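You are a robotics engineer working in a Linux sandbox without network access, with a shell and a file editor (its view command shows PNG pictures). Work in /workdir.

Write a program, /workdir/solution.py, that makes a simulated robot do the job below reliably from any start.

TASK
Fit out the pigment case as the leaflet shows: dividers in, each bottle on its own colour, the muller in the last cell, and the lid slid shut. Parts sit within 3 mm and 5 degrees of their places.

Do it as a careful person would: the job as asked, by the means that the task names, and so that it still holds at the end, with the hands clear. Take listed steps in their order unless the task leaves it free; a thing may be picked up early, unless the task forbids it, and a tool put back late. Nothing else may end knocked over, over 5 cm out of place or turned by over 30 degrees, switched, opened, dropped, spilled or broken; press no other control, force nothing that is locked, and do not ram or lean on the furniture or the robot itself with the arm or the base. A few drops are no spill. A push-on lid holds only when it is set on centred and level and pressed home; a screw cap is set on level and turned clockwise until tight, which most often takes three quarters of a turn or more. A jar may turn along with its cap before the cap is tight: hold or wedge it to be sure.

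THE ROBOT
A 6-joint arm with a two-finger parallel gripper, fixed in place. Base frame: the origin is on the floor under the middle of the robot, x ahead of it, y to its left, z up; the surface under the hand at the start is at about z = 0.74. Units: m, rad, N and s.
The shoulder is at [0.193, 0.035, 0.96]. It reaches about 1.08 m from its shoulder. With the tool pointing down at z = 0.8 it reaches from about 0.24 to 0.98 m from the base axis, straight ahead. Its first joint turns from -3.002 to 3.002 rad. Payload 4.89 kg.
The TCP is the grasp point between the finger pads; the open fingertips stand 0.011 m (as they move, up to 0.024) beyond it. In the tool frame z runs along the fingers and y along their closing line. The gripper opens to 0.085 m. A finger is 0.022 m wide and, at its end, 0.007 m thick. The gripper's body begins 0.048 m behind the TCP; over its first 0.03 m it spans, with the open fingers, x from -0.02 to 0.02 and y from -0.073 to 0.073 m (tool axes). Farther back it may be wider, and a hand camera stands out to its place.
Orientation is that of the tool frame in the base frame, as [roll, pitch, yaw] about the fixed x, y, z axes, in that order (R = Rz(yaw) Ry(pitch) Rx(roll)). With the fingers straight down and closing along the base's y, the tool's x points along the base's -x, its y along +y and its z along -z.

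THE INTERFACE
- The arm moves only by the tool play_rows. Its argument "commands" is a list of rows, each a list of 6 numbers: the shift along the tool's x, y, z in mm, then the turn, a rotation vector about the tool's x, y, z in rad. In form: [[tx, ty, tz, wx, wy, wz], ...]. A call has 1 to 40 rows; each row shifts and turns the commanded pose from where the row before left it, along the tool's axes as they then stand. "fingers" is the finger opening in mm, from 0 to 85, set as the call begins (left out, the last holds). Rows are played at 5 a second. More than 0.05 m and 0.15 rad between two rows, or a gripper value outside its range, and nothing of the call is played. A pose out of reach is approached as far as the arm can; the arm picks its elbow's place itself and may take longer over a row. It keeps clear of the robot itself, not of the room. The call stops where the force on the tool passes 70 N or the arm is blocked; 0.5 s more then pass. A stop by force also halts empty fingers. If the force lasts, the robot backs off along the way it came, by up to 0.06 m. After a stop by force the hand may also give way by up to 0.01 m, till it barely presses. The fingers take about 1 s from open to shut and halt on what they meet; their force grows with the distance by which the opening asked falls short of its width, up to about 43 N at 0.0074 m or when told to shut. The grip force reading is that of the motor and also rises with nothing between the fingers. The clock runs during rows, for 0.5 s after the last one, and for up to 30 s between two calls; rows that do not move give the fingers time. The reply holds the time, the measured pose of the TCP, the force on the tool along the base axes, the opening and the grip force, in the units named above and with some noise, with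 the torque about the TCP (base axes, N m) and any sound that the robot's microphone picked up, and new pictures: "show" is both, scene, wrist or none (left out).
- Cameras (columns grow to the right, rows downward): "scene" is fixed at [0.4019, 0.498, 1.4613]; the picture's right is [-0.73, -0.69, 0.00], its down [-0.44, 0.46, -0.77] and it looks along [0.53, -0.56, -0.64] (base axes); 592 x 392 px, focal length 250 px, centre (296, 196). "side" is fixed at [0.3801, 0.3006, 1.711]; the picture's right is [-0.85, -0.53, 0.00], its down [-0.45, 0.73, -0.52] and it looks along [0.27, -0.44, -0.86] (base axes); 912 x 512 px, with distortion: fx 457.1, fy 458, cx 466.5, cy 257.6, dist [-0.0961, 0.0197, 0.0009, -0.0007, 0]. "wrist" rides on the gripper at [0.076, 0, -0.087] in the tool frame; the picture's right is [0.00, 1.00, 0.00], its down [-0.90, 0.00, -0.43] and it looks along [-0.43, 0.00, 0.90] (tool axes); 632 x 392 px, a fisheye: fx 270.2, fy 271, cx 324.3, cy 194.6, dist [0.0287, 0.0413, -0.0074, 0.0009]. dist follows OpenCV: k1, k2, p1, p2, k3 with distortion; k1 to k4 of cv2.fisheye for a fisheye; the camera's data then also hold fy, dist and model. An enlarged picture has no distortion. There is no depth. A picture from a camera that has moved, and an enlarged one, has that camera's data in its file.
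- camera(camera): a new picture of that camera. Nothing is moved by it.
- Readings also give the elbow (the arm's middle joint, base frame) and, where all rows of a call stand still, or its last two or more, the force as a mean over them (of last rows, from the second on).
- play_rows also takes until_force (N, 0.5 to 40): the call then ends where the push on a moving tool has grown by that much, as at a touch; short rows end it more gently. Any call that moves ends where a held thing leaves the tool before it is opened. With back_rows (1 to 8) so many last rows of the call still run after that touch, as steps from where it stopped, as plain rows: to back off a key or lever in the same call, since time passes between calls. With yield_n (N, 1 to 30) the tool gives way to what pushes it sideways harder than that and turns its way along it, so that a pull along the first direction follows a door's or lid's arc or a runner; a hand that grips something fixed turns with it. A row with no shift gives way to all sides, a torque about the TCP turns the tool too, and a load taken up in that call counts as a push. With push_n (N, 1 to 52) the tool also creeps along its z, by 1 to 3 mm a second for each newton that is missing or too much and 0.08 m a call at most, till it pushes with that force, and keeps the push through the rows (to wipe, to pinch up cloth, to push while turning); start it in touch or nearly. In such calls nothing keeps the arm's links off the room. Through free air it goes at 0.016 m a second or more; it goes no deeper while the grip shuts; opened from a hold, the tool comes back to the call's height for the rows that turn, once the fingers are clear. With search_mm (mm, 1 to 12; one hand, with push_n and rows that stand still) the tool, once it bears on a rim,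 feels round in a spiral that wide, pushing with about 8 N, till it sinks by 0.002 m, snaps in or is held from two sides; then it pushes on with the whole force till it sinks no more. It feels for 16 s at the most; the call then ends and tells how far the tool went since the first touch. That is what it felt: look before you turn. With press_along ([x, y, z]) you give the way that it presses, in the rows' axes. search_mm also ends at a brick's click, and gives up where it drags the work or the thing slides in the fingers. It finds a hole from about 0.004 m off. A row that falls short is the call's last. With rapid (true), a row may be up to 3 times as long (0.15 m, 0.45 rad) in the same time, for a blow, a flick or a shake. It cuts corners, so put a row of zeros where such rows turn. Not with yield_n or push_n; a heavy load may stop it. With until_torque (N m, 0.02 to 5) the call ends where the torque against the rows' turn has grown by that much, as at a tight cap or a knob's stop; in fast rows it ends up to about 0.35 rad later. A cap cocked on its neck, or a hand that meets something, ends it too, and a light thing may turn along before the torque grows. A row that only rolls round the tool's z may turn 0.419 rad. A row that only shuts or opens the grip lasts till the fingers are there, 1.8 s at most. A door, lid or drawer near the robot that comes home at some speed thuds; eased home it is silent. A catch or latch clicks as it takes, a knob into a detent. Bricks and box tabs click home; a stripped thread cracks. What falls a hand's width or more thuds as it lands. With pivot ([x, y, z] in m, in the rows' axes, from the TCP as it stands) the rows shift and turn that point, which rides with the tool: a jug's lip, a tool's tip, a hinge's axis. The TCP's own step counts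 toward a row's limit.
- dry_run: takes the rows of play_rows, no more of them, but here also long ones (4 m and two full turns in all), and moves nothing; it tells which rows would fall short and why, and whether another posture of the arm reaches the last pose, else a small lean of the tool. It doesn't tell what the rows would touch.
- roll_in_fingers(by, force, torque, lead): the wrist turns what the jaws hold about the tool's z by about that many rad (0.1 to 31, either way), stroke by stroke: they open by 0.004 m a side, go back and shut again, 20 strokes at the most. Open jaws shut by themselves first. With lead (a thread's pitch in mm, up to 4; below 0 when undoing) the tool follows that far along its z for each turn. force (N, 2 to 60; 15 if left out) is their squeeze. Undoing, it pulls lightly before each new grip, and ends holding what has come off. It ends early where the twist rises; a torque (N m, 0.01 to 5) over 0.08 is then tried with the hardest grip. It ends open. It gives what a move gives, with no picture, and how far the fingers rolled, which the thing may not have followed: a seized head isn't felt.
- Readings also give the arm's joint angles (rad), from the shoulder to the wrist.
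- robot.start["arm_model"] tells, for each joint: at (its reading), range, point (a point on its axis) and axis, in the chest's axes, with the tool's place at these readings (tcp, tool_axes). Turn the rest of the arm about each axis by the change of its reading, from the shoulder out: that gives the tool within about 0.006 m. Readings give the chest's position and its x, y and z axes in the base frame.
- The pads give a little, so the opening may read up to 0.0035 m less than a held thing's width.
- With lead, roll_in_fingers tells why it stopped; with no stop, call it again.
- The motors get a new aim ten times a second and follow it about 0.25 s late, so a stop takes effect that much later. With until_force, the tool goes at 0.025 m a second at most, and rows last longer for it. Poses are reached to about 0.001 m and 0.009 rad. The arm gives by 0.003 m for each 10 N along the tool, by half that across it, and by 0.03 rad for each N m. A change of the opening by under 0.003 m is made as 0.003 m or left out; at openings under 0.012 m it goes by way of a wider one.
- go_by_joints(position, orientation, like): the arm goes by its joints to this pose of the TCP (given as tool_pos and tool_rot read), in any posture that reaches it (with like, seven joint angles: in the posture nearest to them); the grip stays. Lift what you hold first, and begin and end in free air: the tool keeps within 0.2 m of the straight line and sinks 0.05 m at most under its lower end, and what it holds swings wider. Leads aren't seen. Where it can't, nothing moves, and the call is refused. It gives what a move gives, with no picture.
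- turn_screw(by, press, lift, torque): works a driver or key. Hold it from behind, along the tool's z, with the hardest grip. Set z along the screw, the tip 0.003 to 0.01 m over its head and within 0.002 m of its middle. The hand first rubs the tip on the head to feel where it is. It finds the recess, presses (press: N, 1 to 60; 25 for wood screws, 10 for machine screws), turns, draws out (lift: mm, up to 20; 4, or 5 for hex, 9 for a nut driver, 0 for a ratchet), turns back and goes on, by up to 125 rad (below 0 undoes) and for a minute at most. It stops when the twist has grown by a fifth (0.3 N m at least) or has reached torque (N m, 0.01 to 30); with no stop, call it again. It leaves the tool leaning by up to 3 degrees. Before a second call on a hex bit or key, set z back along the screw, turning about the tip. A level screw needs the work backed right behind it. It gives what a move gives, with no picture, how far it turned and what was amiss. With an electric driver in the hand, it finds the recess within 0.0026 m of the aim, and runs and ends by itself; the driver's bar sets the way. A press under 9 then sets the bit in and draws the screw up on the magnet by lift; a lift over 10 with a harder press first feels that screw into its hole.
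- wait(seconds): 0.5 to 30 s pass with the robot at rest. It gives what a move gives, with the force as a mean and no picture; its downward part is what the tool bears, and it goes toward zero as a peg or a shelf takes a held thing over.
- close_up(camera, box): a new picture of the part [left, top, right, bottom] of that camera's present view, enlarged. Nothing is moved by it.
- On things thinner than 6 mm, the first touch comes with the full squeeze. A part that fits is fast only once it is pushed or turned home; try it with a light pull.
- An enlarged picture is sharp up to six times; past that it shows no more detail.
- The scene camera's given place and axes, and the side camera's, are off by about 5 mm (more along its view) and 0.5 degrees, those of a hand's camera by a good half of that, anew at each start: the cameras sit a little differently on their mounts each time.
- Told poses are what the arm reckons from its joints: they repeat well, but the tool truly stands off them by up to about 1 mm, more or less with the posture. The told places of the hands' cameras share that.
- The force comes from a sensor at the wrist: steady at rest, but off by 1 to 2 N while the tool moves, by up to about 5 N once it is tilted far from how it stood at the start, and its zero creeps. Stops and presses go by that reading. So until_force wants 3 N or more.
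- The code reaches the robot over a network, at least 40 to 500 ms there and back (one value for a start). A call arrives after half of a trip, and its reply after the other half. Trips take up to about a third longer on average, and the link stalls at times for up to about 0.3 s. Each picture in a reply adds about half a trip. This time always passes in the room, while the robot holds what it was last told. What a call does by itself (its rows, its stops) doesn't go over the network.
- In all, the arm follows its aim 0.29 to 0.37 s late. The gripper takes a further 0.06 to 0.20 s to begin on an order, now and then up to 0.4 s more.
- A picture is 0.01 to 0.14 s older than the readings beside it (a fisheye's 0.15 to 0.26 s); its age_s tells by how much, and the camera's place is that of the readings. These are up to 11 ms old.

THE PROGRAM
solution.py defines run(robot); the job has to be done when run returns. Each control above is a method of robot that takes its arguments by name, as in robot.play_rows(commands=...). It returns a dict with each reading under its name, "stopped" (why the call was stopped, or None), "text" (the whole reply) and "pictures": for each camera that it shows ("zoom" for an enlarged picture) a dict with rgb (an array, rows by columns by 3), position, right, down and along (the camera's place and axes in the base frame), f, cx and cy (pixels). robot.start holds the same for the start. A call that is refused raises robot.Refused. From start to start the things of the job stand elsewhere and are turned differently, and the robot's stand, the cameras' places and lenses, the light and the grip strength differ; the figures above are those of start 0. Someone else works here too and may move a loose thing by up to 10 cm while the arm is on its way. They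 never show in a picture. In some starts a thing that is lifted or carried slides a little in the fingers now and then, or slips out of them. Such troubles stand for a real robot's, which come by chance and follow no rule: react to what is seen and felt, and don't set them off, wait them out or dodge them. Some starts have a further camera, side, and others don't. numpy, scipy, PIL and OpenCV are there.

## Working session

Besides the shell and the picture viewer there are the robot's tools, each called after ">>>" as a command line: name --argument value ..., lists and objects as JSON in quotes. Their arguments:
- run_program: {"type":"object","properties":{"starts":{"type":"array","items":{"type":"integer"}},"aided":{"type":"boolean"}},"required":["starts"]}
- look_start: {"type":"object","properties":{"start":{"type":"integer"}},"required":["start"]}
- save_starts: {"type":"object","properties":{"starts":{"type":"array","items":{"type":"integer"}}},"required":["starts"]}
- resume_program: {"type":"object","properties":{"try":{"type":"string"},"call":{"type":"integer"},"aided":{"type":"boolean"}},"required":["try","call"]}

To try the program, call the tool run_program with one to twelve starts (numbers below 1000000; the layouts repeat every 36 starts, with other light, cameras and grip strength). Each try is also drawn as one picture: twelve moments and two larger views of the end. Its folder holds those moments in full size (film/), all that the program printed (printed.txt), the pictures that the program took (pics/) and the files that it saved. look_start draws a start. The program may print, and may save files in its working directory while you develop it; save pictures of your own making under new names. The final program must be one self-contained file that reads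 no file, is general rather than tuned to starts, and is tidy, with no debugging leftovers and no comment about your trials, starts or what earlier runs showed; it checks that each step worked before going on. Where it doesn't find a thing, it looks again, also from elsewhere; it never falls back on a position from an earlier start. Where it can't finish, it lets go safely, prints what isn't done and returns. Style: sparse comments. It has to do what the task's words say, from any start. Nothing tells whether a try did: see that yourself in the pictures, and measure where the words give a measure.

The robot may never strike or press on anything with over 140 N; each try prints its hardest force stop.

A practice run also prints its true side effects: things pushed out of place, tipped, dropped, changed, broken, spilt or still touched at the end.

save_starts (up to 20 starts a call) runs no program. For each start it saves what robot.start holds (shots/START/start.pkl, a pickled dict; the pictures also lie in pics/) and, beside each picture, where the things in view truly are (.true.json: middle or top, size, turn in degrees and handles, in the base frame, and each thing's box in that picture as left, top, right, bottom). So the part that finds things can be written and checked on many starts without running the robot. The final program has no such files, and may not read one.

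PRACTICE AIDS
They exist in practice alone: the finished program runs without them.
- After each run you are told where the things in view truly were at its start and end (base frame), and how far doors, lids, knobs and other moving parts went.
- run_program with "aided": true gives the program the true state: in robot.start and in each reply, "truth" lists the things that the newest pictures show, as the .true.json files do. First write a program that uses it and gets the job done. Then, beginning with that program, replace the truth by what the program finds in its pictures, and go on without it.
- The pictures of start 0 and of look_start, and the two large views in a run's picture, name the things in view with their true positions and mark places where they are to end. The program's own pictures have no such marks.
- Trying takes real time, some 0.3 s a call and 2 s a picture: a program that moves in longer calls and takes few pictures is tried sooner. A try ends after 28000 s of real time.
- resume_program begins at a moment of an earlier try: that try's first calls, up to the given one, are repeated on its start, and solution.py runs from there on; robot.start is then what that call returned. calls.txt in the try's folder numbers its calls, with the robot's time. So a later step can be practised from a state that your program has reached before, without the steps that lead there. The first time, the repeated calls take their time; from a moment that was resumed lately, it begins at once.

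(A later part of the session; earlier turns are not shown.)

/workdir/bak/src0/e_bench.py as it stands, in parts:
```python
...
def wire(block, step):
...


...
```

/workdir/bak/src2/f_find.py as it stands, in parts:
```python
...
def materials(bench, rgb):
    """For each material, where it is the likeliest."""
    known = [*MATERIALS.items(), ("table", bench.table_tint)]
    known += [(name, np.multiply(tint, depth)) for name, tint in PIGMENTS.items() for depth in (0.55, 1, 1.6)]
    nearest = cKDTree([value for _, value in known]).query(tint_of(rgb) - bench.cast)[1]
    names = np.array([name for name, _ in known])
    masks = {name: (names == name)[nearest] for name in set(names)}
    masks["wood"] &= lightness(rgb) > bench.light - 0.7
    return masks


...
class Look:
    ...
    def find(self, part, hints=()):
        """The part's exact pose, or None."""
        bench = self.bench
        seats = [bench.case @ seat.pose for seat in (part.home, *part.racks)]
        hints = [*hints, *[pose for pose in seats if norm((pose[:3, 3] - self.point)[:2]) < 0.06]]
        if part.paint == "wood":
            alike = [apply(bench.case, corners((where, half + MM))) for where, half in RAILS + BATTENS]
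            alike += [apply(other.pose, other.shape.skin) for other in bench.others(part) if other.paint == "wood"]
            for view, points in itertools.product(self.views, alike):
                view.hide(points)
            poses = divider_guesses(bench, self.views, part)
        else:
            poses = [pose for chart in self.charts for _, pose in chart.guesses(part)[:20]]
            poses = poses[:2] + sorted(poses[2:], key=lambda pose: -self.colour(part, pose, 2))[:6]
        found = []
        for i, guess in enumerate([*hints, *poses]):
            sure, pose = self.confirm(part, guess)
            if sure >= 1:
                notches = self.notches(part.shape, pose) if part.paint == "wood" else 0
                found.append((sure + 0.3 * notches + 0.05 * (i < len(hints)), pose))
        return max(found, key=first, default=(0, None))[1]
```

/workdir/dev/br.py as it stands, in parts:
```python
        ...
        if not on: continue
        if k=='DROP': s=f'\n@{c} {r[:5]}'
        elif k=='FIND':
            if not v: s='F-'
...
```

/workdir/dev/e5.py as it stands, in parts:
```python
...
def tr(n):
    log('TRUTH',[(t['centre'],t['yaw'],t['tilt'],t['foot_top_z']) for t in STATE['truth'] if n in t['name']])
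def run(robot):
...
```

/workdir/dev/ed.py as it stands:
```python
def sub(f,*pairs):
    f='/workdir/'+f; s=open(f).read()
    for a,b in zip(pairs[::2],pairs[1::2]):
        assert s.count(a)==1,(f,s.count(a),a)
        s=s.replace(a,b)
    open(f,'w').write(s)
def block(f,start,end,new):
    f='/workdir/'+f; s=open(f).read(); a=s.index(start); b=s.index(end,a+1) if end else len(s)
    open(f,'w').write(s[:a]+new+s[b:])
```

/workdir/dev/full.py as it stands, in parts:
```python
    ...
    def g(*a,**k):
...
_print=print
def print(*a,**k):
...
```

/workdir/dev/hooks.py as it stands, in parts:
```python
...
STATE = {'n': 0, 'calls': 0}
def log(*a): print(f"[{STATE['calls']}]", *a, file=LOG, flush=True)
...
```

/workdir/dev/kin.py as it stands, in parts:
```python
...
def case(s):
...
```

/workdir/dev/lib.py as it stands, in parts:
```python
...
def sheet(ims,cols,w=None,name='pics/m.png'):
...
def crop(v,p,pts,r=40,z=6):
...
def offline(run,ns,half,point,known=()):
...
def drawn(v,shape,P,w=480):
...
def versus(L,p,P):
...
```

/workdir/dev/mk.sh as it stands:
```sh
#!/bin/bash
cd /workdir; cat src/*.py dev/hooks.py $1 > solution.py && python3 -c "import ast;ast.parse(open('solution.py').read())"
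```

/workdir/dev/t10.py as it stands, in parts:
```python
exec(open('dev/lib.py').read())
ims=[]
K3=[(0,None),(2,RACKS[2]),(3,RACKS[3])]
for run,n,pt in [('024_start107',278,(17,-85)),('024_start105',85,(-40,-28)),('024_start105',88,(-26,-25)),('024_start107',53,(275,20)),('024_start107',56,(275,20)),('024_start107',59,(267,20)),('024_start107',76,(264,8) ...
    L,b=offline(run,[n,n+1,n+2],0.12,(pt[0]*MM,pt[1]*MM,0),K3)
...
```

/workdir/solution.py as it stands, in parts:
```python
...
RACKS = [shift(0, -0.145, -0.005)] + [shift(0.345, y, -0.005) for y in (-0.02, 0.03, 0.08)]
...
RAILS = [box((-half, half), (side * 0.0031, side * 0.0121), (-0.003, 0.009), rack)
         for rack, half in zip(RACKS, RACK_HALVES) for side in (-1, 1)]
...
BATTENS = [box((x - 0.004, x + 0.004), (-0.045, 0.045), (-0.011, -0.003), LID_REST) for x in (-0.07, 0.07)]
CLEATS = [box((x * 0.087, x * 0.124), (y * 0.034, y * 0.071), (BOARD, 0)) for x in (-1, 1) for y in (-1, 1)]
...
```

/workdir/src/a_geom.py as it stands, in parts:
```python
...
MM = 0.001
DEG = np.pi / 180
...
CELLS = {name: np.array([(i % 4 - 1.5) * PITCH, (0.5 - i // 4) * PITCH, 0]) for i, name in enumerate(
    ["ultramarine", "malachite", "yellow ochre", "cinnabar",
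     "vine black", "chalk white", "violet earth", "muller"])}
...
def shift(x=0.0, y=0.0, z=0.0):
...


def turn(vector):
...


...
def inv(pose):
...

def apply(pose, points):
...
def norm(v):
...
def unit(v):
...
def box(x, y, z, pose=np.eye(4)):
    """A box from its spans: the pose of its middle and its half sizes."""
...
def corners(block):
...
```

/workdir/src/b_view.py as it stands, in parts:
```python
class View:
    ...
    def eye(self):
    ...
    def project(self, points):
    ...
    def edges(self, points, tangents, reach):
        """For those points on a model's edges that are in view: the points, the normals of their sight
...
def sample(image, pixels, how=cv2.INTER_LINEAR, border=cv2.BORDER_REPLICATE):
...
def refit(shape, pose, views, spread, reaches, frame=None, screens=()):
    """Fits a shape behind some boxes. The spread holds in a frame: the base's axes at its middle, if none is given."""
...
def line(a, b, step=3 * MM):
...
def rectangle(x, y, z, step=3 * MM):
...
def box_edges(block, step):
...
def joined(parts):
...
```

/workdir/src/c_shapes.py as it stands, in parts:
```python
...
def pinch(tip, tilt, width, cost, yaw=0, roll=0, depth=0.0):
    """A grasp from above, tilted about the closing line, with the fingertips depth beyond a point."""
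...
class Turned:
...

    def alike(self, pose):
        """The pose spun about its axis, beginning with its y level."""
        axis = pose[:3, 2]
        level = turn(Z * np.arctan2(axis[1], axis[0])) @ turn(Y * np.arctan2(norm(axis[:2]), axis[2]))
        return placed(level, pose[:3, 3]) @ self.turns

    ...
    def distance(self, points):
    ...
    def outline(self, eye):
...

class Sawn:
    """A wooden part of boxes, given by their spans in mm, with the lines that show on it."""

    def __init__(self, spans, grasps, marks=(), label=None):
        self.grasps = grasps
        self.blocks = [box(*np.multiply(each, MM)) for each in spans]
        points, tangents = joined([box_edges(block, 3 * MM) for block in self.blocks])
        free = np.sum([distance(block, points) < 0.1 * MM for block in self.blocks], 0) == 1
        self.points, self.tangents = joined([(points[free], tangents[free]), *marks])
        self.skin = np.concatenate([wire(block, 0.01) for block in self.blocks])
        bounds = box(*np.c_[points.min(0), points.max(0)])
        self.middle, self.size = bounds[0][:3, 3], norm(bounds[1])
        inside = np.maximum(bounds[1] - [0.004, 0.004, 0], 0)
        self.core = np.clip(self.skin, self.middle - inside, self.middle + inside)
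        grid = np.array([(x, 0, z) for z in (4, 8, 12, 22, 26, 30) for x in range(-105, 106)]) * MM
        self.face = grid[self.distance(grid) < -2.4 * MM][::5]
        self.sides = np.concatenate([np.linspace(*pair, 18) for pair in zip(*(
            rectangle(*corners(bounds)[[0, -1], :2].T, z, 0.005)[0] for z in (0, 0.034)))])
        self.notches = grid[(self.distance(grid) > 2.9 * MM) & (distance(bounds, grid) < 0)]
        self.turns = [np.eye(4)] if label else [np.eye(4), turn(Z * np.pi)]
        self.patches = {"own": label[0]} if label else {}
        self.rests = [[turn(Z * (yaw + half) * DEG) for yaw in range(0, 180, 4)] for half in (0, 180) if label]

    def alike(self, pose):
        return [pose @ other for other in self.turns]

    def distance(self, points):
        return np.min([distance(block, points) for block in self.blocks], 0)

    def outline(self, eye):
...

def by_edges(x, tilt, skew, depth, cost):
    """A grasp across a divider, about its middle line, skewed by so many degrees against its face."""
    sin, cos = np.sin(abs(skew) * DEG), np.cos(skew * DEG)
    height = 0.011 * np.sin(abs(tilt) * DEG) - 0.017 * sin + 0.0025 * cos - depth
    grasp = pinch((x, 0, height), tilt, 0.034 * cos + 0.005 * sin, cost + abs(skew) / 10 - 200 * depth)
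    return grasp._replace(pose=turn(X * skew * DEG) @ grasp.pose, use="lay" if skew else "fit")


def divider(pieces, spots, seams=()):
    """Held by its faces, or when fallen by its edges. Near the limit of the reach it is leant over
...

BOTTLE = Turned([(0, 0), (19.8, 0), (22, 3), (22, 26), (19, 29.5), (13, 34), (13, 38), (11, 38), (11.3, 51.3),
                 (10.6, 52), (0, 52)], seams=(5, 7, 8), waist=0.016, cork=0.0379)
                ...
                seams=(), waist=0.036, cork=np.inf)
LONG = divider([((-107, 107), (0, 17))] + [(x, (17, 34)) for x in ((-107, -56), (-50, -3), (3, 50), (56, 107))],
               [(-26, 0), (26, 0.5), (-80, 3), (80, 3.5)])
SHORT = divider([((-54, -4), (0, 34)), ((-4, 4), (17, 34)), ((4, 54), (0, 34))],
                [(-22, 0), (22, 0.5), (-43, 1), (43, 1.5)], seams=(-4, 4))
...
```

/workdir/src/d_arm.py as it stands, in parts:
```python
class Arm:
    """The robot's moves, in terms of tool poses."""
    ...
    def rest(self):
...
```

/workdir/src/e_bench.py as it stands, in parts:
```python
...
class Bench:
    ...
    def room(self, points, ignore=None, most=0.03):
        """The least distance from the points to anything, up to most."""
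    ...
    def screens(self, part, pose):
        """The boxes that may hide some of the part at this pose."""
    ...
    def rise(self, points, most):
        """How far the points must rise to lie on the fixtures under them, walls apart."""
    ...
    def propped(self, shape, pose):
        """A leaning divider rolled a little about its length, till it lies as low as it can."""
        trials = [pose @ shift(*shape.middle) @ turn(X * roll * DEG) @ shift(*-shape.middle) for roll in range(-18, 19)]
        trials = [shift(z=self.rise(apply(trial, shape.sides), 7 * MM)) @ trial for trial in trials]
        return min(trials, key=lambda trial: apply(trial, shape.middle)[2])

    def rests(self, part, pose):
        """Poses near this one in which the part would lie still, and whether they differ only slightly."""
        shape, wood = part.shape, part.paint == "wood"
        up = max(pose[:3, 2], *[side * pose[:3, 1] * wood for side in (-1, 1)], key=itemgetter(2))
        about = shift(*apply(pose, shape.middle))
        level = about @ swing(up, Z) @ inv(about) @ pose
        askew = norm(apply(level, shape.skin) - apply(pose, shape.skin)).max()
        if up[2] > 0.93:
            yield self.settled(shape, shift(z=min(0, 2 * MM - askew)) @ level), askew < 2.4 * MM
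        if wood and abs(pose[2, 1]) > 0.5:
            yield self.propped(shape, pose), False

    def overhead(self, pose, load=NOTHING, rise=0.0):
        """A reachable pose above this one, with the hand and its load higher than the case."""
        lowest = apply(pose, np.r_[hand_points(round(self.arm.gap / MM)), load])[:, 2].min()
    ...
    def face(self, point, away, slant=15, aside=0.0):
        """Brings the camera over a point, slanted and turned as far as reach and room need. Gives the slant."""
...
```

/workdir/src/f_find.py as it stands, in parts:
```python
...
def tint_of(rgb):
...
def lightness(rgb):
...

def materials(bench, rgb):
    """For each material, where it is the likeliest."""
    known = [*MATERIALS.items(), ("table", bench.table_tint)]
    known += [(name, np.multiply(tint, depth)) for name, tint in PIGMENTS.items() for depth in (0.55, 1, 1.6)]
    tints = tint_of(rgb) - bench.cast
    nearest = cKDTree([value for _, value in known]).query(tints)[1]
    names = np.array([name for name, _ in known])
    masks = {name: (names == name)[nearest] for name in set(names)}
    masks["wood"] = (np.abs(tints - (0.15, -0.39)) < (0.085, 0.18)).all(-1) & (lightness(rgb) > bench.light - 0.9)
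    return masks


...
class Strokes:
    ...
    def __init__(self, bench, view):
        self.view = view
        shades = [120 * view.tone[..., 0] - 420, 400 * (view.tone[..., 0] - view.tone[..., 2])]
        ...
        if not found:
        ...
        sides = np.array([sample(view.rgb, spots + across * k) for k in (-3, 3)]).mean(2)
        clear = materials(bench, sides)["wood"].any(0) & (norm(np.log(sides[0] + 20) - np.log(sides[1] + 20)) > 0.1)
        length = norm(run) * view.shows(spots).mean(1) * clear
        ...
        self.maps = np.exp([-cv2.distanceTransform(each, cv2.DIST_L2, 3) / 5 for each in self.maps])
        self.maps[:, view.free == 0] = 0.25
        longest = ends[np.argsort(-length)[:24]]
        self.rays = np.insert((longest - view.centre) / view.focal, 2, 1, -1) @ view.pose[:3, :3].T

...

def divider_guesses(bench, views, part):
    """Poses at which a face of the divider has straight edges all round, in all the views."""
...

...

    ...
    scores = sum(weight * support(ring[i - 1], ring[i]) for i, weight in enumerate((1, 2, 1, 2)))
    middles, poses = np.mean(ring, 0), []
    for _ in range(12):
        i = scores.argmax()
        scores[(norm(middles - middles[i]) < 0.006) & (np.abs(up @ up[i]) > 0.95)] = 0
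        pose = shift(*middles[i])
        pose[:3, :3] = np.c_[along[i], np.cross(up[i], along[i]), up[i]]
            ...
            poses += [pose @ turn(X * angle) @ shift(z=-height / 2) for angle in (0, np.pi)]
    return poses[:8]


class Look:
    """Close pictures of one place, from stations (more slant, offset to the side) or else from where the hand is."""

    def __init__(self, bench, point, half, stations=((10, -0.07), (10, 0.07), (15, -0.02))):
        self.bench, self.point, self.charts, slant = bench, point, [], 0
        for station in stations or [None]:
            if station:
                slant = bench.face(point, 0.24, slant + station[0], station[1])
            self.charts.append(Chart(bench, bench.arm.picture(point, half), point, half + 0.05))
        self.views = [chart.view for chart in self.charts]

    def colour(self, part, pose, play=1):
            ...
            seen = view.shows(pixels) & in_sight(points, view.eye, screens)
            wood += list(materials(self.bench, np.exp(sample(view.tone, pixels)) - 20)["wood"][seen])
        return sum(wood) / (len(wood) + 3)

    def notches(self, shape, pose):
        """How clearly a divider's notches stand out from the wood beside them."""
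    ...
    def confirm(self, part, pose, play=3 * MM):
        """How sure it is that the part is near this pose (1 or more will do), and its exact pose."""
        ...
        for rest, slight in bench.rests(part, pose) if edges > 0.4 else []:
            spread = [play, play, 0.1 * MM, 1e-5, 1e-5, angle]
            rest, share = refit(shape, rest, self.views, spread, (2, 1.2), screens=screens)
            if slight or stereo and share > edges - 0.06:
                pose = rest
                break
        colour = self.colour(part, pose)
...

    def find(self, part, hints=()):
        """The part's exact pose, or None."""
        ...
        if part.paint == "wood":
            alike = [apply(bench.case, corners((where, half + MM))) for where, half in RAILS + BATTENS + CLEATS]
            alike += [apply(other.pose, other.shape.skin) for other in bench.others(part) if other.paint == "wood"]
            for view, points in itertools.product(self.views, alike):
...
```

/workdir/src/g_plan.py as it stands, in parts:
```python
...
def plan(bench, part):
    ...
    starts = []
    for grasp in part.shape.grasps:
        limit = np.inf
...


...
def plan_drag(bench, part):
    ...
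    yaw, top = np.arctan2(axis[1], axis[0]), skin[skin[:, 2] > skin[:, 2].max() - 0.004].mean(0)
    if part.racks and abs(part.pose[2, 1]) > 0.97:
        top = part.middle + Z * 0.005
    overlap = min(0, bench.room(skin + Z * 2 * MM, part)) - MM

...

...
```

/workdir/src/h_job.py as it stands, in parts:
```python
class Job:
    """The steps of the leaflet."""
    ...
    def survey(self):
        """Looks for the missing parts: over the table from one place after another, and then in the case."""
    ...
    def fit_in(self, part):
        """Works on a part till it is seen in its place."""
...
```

View /workdir/pics/m.png

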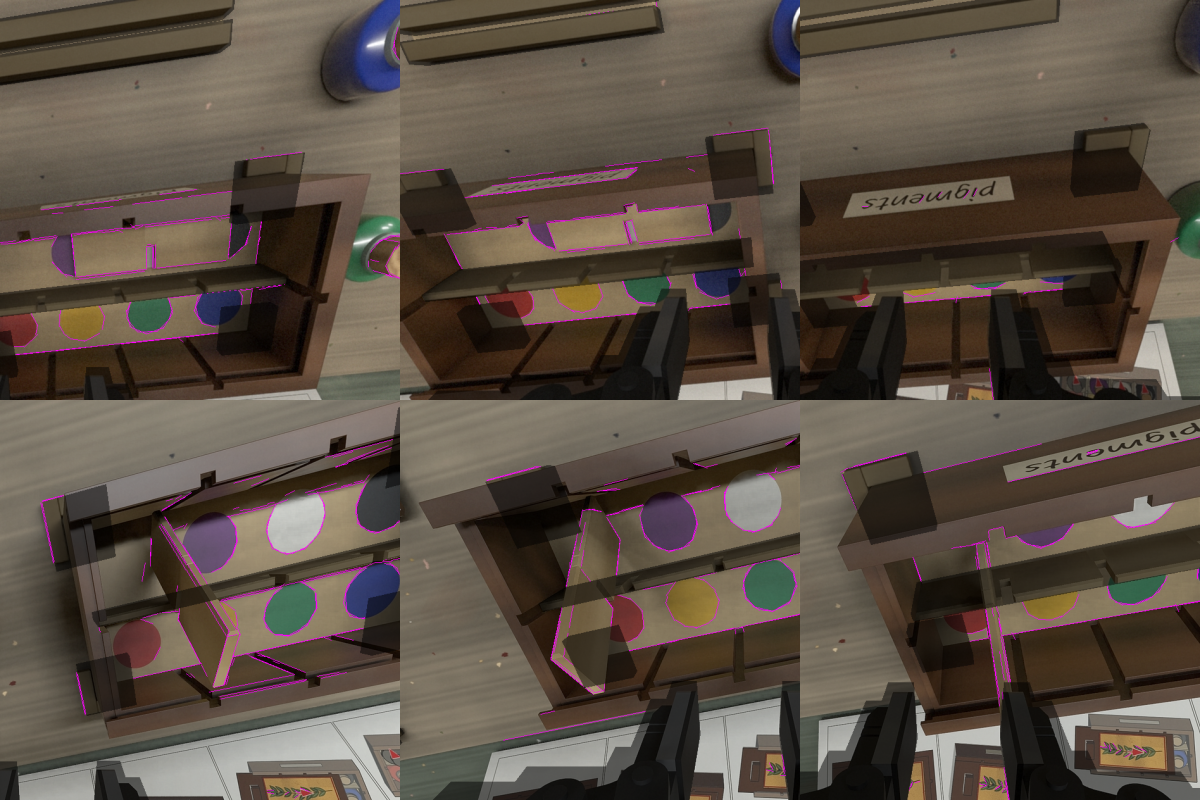

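```bash
cd /workdir && cat > dev/t13.py <<'E'
exec(open('dev/lib.py').read())
K3=[(0,None),(2,RACKS[2]),(3,RACKS[3])]
src=open('src/f_find.py').read(); f=src[src.index('def divider_guesses'):src.index('class Look')]
exec(f.replace("    for _ in range(12):","    globals().update(D=dict(locals()),S=scores.copy())\n    for _ in range(12):"))
L,b=offline('025_start83',[52,53,54],0.12,(.08,0,0),K3); p=b.parts[1]
L.find(p); t=versus(L,p,None)[0]; print(t['size'],t['yaw'],t['foot_top_z'])
d=norm(D['middles']-t['centre']); print('near',np.sort(S[d<.006])[::-1][:5],'best',np.sort(S)[::-1][[0,5,20,50]])
i=np.argmax(S*(d<.006)); print(b.case[:3,:3].T@D['along'][i],b.case[:3,:3].T@D['up'][i])
P=shift(*D['middles'][i]); P[:3,:3]=np.c_[D['along'][i],np.cross(D['up'][i],D['along'][i]),D['up'][i]]
ims=[]
for a in (0,np.pi):
    s,Q=L.confirm(p,P@turn(X*a)@shift(z=-.017)); print(s,L.note,versus(L,p,Q)[1:],b.room(apply(Q,SHORT.core),p))
ims+=[drawn(v,SHORT,Q,400) for v in L.views]
for run,n,pt in [('024_start107',59,(267,20)),('025_start100',132,(308,8))]:
    L,b=offline(run,[n,n+1,n+2],0.12,(pt[0]*MM,pt[1]*MM,0),K3); p=b.parts[1]
    P=L.find(p); sc=b.screens(p,P)
    for Q in (P,b.propped(SHORT,P)):
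        R,e=refit(SHORT,Q,L.views,[.003,.003,.0001,1e-5,1e-5,.08],(2,1.2),screens=sc); print(versus(L,p,Q)[1:],versus(L,p,R)[1:],e)
    ims+=[crop(v,apply(R,SHORT.middle),apply(R,SHORT.outline(apply(inv(R),v.eye))[0]),200,1) for v in L.views]
sheet(ims,3,400)
E
python3 dev/t13.py
```

```text
[0.108, 0.005, 0.034] -44.0 [0.759, 0.87]
near [2.85 2.82 2.81 2.79 2.73] best [4.38 4.33 4.17 4.  ]
[ 0.01 -0.51 -0.86] [-0.01  0.86 -0.51]
1.159780633860621 (0.65, 0.75) (array([-0.77,  0.61,  1.86]), np.float64(61.986664028047755)) 9.991542139543841e-05
1.1960960210952085 (0.61, 0.79) (array([ 0.89, -1.13,  0.42]), np.float64(0.1179007860795025)) 0.0003433549722061135
(array([-1.17,  0.46,  1.97]), np.float64(13.893680827307335)) (array([-1.18,  0.45,  1.98]), np.float64(13.893680679954159)) 0.7998460531234741
(array([-1.17,  0.46,  1.14]), np.float64(-0.105572983348722)) (array([-0.96,  0.13,  1.14]), np.float64(-0.1055727327180378)) 0.7165548801422119
(array([-0.78, -1.11,  2.06]), np.float64(-14.18157929824092)) (array([-0.78, -1.1 ,  2.05]), np.float64(-14.18157915995647)) 0.7871159315109253
(array([-0.78, -1.11,  2.17]), np.float64(-1.1904236603456724)) (array([-0.97, -1.28,  2.12]), np.float64(-1.1904236275397295)) 0.6270915865898132
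```

View /workdir/pics/m.png

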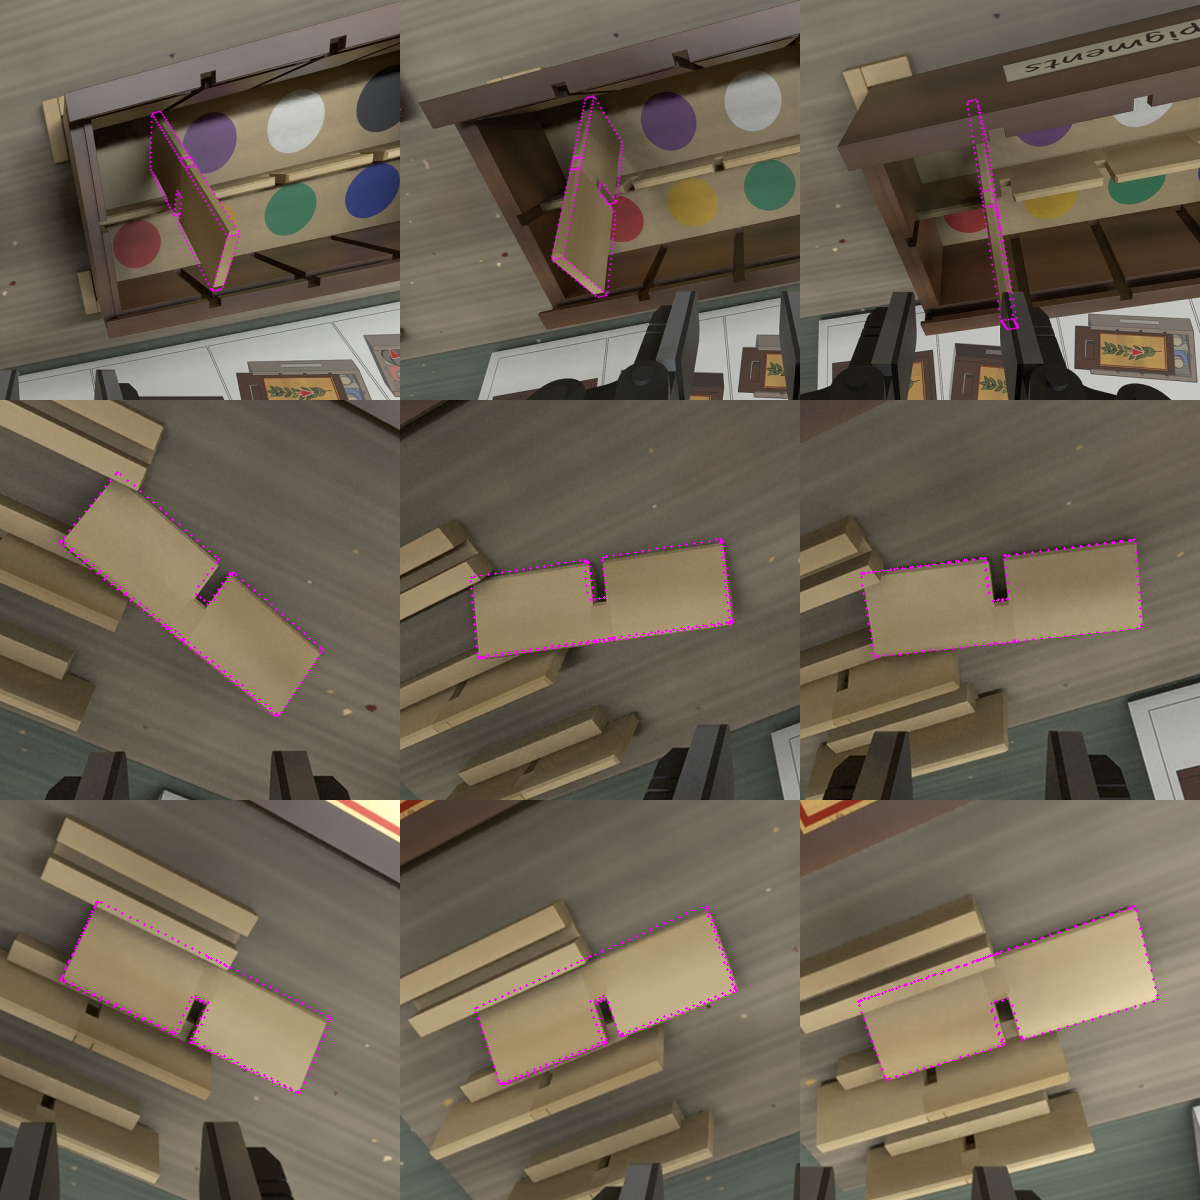

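```bash
cd /workdir && python3 - <<'E'
exec(open('dev/ed.py').read())
sub('src/f_find.py','''        self.maps[:, view.free == 0] = 0.25
''','''        self.maps = np.maximum(self.maps, 0.25 * (view.free == 0))
        self.wood = is_wood(bench, np.exp(view.tone) - 20).astype(np.float32)
''','''    masks = {name: (names == name)[nearest] for name in set(names)}
    masks["wood"] = (np.abs(tints - (0.15, -0.39)) < (0.085, 0.18)).all(-1) & (lightness(rgb) > bench.light - 0.9)
    return masks
''','''    return {name: (names == name)[nearest] for name in set(names)} | {"wood": is_wood(bench, rgb)}
''','''    tints = tint_of(rgb) - bench.cast
    nearest = cKDTree([value for _, value in known]).query(tints)[1]
''','''    nearest = cKDTree([value for _, value in known]).query(tint_of(rgb) - bench.cast)[1]
''','''def materials(bench, rgb):''','''def is_wood(bench, rgb):
    tinted = (np.abs(tint_of(rgb) - bench.cast - (0.15, -0.39)) < (0.085, 0.18)).all(-1)
    return tinted & (lightness(rgb) > bench.light - 0.9)


def materials(bench, rgb):''','materials(bench, sides)["wood"].any(0)','is_wood(bench, sides).any(0)',
'''            wood += list(materials(self.bench, np.exp(sample(view.tone, pixels)) - 20)["wood"][seen])
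        return sum(wood) / (len(wood) + 3)''','''            if abs(unit(view.eye - points[0]) @ pose[:3, 1]) > 0.12:
                wood += list(is_wood(self.bench, np.exp(sample(view.tone, pixels)) - 20)[seen])
        return (sum(wood) + 1.5) / (len(wood) + 3)''',
'''    middles, poses = np.mean(ring, 0), []
    for _ in range(12):
        i = scores.argmax()
        scores[(norm(middles - middles[i]) < 0.006) & (np.abs(up @ up[i]) > 0.95)] = 0
''','''    inside = np.array([start + along * length * k / 13 + up * height * (k % 3 + 1) / 4 for k in range(1, 13)])
    scores += 3 * np.mean([sample(each.wood, each.view.project(inside)) for each in strokes], (0, 1))
    middles, poses = np.mean(ring, 0), []
    for _ in range(40):
        i = scores.argmax()
        apart = np.abs((middles - middles[i]) @ np.c_[along[i], np.cross(up[i], along[i]), up[i]])
        scores[(apart < (0.03, 0.007, 0.007)).all(1) & (np.abs(up @ up[i]) > 0.9)] = 0
''','return poses[:8]','return poses[:16]',
'''            alike = [apply(bench.case, corners((where, half + MM))) for where, half in RAILS + BATTENS + CLEATS]
''','''            alike = [apply(bench.case, corners((where, half + MM))) for where, half in RAILS + BATTENS]
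''',
'''            spread = [play, play, 0.1 * MM, 1e-5, 1e-5, angle]
''','''            spread = [play, play, (0.1 if slight else 1) * MM, 1e-5, 1e-5, angle]
''','stereo and share > edges - 0.06','stereo and share > edges - 0.08')
E
python3 dev/t10.py; python3 dev/t13.py 2>&1 | head -3
```

```text
024_start107 278 90 [-0.38  0.24 -0.03] -0.32872353637124263 2.8
024_start105 85 90 [-0.49 -0.02  2.47] 7.598329432312312e-08 2.3
024_start105 88 90 [-30.52 -26.38  87.87] 41.15891453350295 2.0
024_start107 53 44 [-0.79 -0.54  2.14] -5.7788614894163075 2.7
024_start107 56 44 [-0.93  0.29  1.23] 5.98249751938814 2.7
024_start107 59 56 [-1.23  0.47  2.04] 14.031731895718579 2.6
024_start107 76 74 [-1.09 -0.04  2.33] 7.681812956077891 2.6
025_start100 132 122 [ 0.62  0.09 -0.67] 2.0395341436861685 2.2
025_start105 92 57 [-2.59 -0.62  6.45] 0.0811833870690748 2.0
025_start83 52 59 [-0.76  0.61  1.84] 0.03128588894735884 2.3
[0.108, 0.005, 0.034] -44.0 [0.759, 0.87]
Traceback (most recent call last):
  File "/workdir/dev/t13.py", line 7, in <module>
```

```bash
cd /workdir && python3 - <<'E'
exec(open('dev/ed.py').read())
sub('src/f_find.py','return (sum(wood) + 1.5) / (len(wood) + 3)','return (sum(wood) + 1.5 * (len(self.views) == 1)) / (len(wood) + 3)',
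'''            rest, share = refit(shape, rest, self.views, spread, (2, 1.2), screens=screens)
''','''            seen, share = refit(shape, rest, self.views, spread, (2, 1.2), screens=screens)
''','''                pose = rest
''','''                pose = shift(z=rest[2, 3] - seen[2, 3]) @ seen
''','share > edges - 0.08','share > edges - 0.1')
sub('src/e_bench.py','self.rise(apply(trial, shape.sides), 7 * MM)','self.rise(apply(trial, shape.sides), 5 * MM)',
'''        if wood and abs(pose[2, 1]) > 0.5:
            yield self.propped(shape, pose), False
''','''        if wood and abs(pose[2, 1]) > 0.5:
            propped = self.propped(shape, pose)
            if abs(apply(propped, shape.middle)[2] - about[2, 3] + MM) < 3 * MM:
                yield propped, False
''')
sub('src/c_shapes.py','''        self.sides = np.concatenate([np.linspace(*pair, 18) for pair in zip(*(
            rectangle(*corners(bounds)[[0, -1], :2].T, z, 0.005)[0] for z in (0, 0.034)))])
''','''        xs, ys, zs = corners(bounds)[[0, -1]].T
        self.sides = np.concatenate([rectangle(xs, ys, z, 0.004)[0] for z in np.linspace(*zs, 18)])
''')
# grasps by the edges with the closing line level
block('src/c_shapes.py','def by_edges','BOTTLE =','''def by_edges(spots, skew, depth):
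    """Grasps across a fallen divider, from either face, skewed by so many degrees against it."""
    sin, cos = np.sin(abs(skew) * DEG), np.cos(skew * DEG)
    for (x, cost), tilt, roll in itertools.product(spots, (-55, -45, -30, 0, 30, 45, 55), (-90, 90)):
        height = 0.011 * np.sin(abs(tilt) * DEG) - 0.017 * sin + 0.0025 * cos - depth * MM
        grasp = pinch((x * MM, 0, height), tilt, 0.034 * cos + 0.005 * sin, cost + 9 + abs(skew) / 10 - depth / 5)
        pose = shift(z=0.017) @ turn(X * (roll + skew) * DEG) @ grasp.pose
        yield grasp._replace(pose=pose, use="lay" if skew else "fit")


class Divider(Sawn):
    """Held by its faces, or when fallen by its edges. Near the limit of the reach it is leant over
    within its rack's play, and beyond that the pads' corners nip it just enough to draw it nearer."""

    def __init__(self, pieces, spots, seams=()):
        grasps = [pinch((x * MM, 0, 0.022), tilt, 0.005, cost + abs(tilt) / 10)
                  for x, cost in spots for tilt in range(-55, 56, 5)]
        grasps += [pinch((x * MM, 0, 0.012), tilt, 0.005, cost + 8, roll=180)
                   for x, cost in spots for tilt in (-55, -45, -30, 0, 30, 45, 55)]
        x = min(spots)[0] * MM
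        for side, tilt in itertools.product((-1, 1), (30, 35, 40, 44)):
            grasps += [pinch((x, -side * 0.018 * roll * DEG, 0.024), tilt, 0.005, 6 + roll, roll=side * roll)
                       for roll in (4, 7)]
            nips = [pinch((x, -side * 0.0033, 0.0335), tilt, 0.005, 10 + roll, roll=side * roll)
                    for roll in (11, 14, 17, 20)]
            grasps += [grasp._replace(use="draw") for grasp in nips]
        for skew, depth in ((0, 3.4), (0, 8), (-15, 3.2), (15, 3.2), (-30, 2.8), (30, 2.8)):
            grasps += by_edges(spots, skew, depth)
        marks = [line((x * MM, -2 * MM, 0.034), (x * MM, 2 * MM, 0.034)) for x in seams]
        super().__init__([(x, (-2.5, 2.5), z) for x, z in pieces], grasps, marks)
        self.spots, self.turns = spots, [np.eye(4), turn(Z * np.pi)]
        half = self.skin[:, 0].max()
        grid = np.array([(x, 0, z * MM) for z in (4, 8, 12, 22, 26, 30) for x in np.arange(-half, half, MM)])
        self.face = grid[self.distance(grid) < -2.4 * MM][::5]
        self.notches = grid[self.distance(grid) > 2.9 * MM]
        self.sides = np.concatenate([rectangle((-half, half), (-0.0025, 0.0025), z * MM, 0.004)[0]
                                     for z in range(0, 35, 2)])

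    def grasps_at(self, pose):
        """A divider that leans low is also taken with the fingers closing level, just over the ground."""
        skew = np.arctan(-pose[2, 2] / (pose[2, 1] + 1e-9))
        level = by_edges(self.spots, skew / DEG, 5 * np.cos(skew) - 1.5)
        return self.grasps + list(level) * int(5 * DEG < abs(skew) < 42 * DEG)


''')
block('src/c_shapes.py','class Sawn:','    def alike(self, pose):\n        return [pose','''class Sawn:
    """A wooden part of boxes, given by their spans in mm, with the lines that show on it."""
    turns = [np.eye(4)]

    def __init__(self, spans, grasps, marks, label=None):
        self.grasps = grasps
        self.blocks = [box(*np.multiply(each, MM)) for each in spans]
        points, tangents = joined([box_edges(block, 3 * MM) for block in self.blocks])
        free = np.sum([distance(block, points) < 0.1 * MM for block in self.blocks], 0) == 1
        self.points, self.tangents = joined([(points[free], tangents[free]), *marks])
        self.skin = np.concatenate([wire(block, 0.01) for block in self.blocks])
        bounds = box(*np.c_[points.min(0), points.max(0)])
        self.middle, self.size = bounds[0][:3, 3], norm(bounds[1])
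        inside = np.maximum(bounds[1] - [0.004, 0.004, 0], 0)
        self.core = np.clip(self.skin, self.middle - inside, self.middle + inside)
        self.patches = {"own": label[0]} if label else {}
        self.rests = [[turn(Z * (yaw + half) * DEG) for yaw in range(0, 180, 4)] for half in (0, 180) if label]

    def grasps_at(self, pose):
        return self.grasps

''')
sub('src/c_shapes.py','LONG = divider(','LONG = Divider(','SHORT = divider(','SHORT = Divider(',
'''    def alike(self, pose):
        """The pose spun''','''    def grasps_at(self, pose):
        return self.grasps

    def alike(self, pose):
        """The pose spun''')
sub('src/g_plan.py','for grasp in part.shape.grasps:','for grasp in part.shape.grasps_at(part.pose):')
E
python3 dev/t10.py; cat > dev/t14.py <<'E'
exec(open('dev/lib.py').read())
for r in (60,-60,120,-120):
    P=turn(X*r*DEG); gs=SHORT.grasps_at(P)[len(SHORT.grasps):]
    print(r,[[round((Q@g.pose)[2,1],2) for g in gs[6:8]] for Q in SHORT.alike(P)])
E
python3 dev/t14.py
```

```text
024_start107 278 90 [-0.34  0.31  0.56] -2.4443941697427363e-06 2.8
024_start105 85 90 [-0.49 -0.02  1.17] 7.598329432312312e-08 2.2
024_start105 88 90 [-30.52 -26.38  87.87] 41.15891453350295 1.9
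024_start107 53 44 [-0.8  -0.57  1.75] -6.776604251461016 2.5
024_start107 56 44 [-0.34 -0.05 -0.57] 9.982356752535836 2.6
024_start107 59 56 [-0.98  0.18  0.57] 2.0321405118231866 2.6
024_start107 76 74 [-0.97 -0.13  0.15] 6.684068896168739 2.7
025_start100 132 122 [ 0.62  0.09 -0.67] 2.0395341436861685 2.3
025_start105 92 57 [-2.59 -0.62  6.45] 0.0811833870690748 2.0
025_start83 52 59 [-0.76  0.61  1.84] 0.03128588894735884 2.2
60 [[np.float64(0.87), np.float64(-0.87)], [np.float64(0.0), np.float64(-0.0)]]
-60 [[np.float64(0.87), np.float64(-0.87)], [np.float64(-0.0), np.float64(0.0)]]
120 [[np.float64(-0.87), np.float64(0.87)], [np.float64(-0.0), np.float64(0.0)]]
-120 [[np.float64(-0.87), np.float64(0.87)], [np.float64(0.0), np.float64(-0.0)]]
```

```bash
cd /workdir && python3 - <<'E'
exec(open('dev/ed.py').read())
block('src/c_shapes.py','        skew = np.arctan(-pose','BOTTLE =','''        skew = np.arctan2(abs(pose[2, 2]), abs(pose[2, 1])) / DEG
        return self.grasps + [grasp for side in (-1, 1) if 5 < skew < 42
                              for grasp in by_edges(self.spots, side * skew, 5 * np.cos(skew * DEG) - 1.5)]


''')
E
cat > dev/t13.py <<'E'
exec(open('dev/lib.py').read())
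K3=[(0,None),(2,RACKS[2]),(3,RACKS[3])]; ims=[]
for run,n,pt in [('024_start105',88,(-26,-25)),('025_start105',92,(304,51))]:
    L,b=offline(run,[n,n+1,n+2],0.12,(pt[0]*MM,pt[1]*MM,0),K3); p=b.parts[1]
    P=L.find(p); print(L.confirm(p,P)[0],L.note,b.room(apply(P,SHORT.sides),p),L.notches(SHORT,P))
    ims+=[drawn(v,SHORT,P,400) for v in L.views]
sheet(ims,3,400)
E
python3 dev/t13.py
```

```text
1.0365023093145402 (0.54, 0.68) -0.004044918877109768 0.23935448
1.330861138225941 (0.99, 0.78) 0.0005502228996981939 0.5
```

View /workdir/pics/m.png

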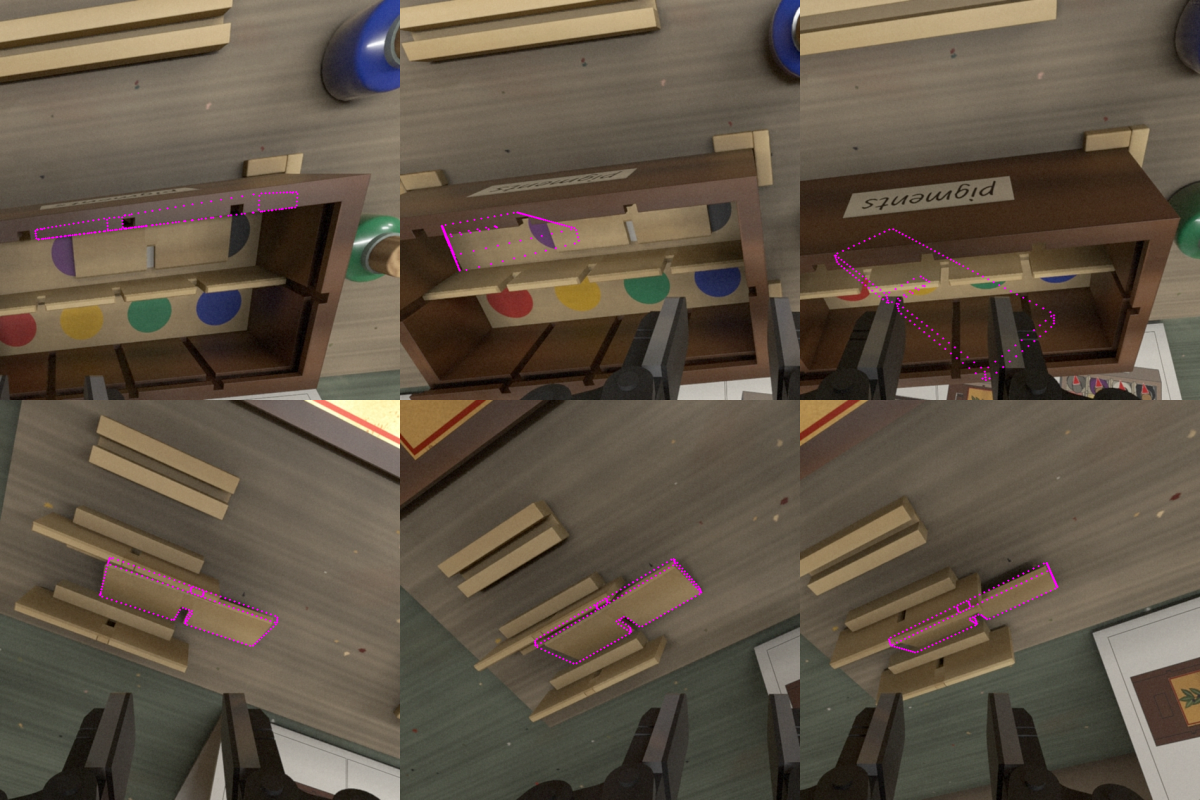

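```bash
cd /workdir && python3 - <<'E'
exec(open('dev/ed.py').read())
sub('src/f_find.py','''    """Close pictures of one place, from stations (more slant, offset to the side) or else from where the hand is."""
''','''    """Close pictures of one place, from stations (more slant, offset to the side) or else from where the hand is.
    The stations differ a little after each failure."""
''','''        for station in stations or [None]:
            if station:
                slant = bench.face(point, 0.24, slant + station[0], station[1])
''','''        change = np.sin(np.multiply((2.4, 1.1), len(bench.balked))) * (6, 0.03)
        for station in stations or [None]:
            if station:
                slant = bench.face(point, 0.24, *change + station + (slant, 0))
''')
sub('src/g_plan.py','''    if part.racks and abs(part.pose[2, 1]) > 0.97:
        top = part.middle + Z * 0.005
''','''    if part.racks and abs(part.pose[2, 1]) > 0.7:
        top = part.middle + Z * 0.005 - 0.025 * part.pose[2, 2] * part.pose[:3, 2] * (X + Y)
''')
sub('dev/br.py',"s=f'\\n@{c} {r[:5]}'","s=f'\\n@{c} {r[:22]}'")
E
cat > dev/d2.py <<'E'
# practice only: the whole job, with parts let go at random moments of their real carries
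RATE={'long':.0,'short':.0,'round':.0,'lid':.0}; MOST={'long':2,'short':2,'round':1,'lid':2}; SKIP=()
def _kind(p): return 'round' if p.name in CELLS else p.name.split()[0]
_call=Arm.call
def _call2(arm,name,**k):
    f=STATE.get('fuse')
    if name!='play_rows' or f is None or STATE['job'].held is None: return _call(arm,name,**k)
    rows=k['commands']
    if len(rows)<=f or 'until_force' in k:
        STATE['fuse']=max(0,f-len(rows)); return _call(arm,name,**k)
    STATE['fuse']=None; p=STATE['part']; p.drops=getattr(p,'drops',0)+1
    if f:
        r=_call(arm,name,commands=rows[:f])
        if r['stopped']: return r
    _call(arm,name,commands=rows[f:f+2],fingers=float(arm.gap/MM+12))
    r=dict(_call(arm,name,commands=[[0]*6]*3,fingers=0.0)); r['stopped']='the held thing left the tool'
    log('DROP',p.name,f); return r
Arm.call=_call2
_take=Job.take
def _take2(job,part,*a):
    STATE['fuse']=None; _take(job,part,*a); rng=STATE['rng']; STATE['part']=part
    if getattr(part,'drops',0)<MOST[_kind(part)] and rng.random()<RATE[_kind(part)]: STATE['fuse']=int(rng.integers(6,34))
Job.take=_take2
_fit=Job.fit_in
def _fit2(job,part):
    STATE.setdefault('rng',np.random.default_rng(int(job.arm.lens.rgb.sum())%100000+SEED))
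    if _kind(part) in SKIP: return
    try:
        _fit(job,part)
        if getattr(part,'drops',0): log('RESULT ok')
    except Trouble as e: log('RESULT FAIL'); job.bench.parts.remove(part) if part.pose is None else None
Job.fit_in=_fit2
def _work(job):
    job.survey()
    for p in list(job.bench.parts): job.fit_in(p)
Job.work=_work
def print(*a,**k):
    if 'file' in k: return _print(*a,**k)
    log('PRINT',*a)
    if a[0].startswith(('Not','The','Stop')): _print(*a)
E
echo "SEED=1; RATE=dict(long=1,short=.8,round=.8,lid=1)" > dev/cfg.py
dev/mk.sh "dev/full.py dev/d2.py dev/cfg.py"; cp -r src bak/src5
```

```text
(no output)
```

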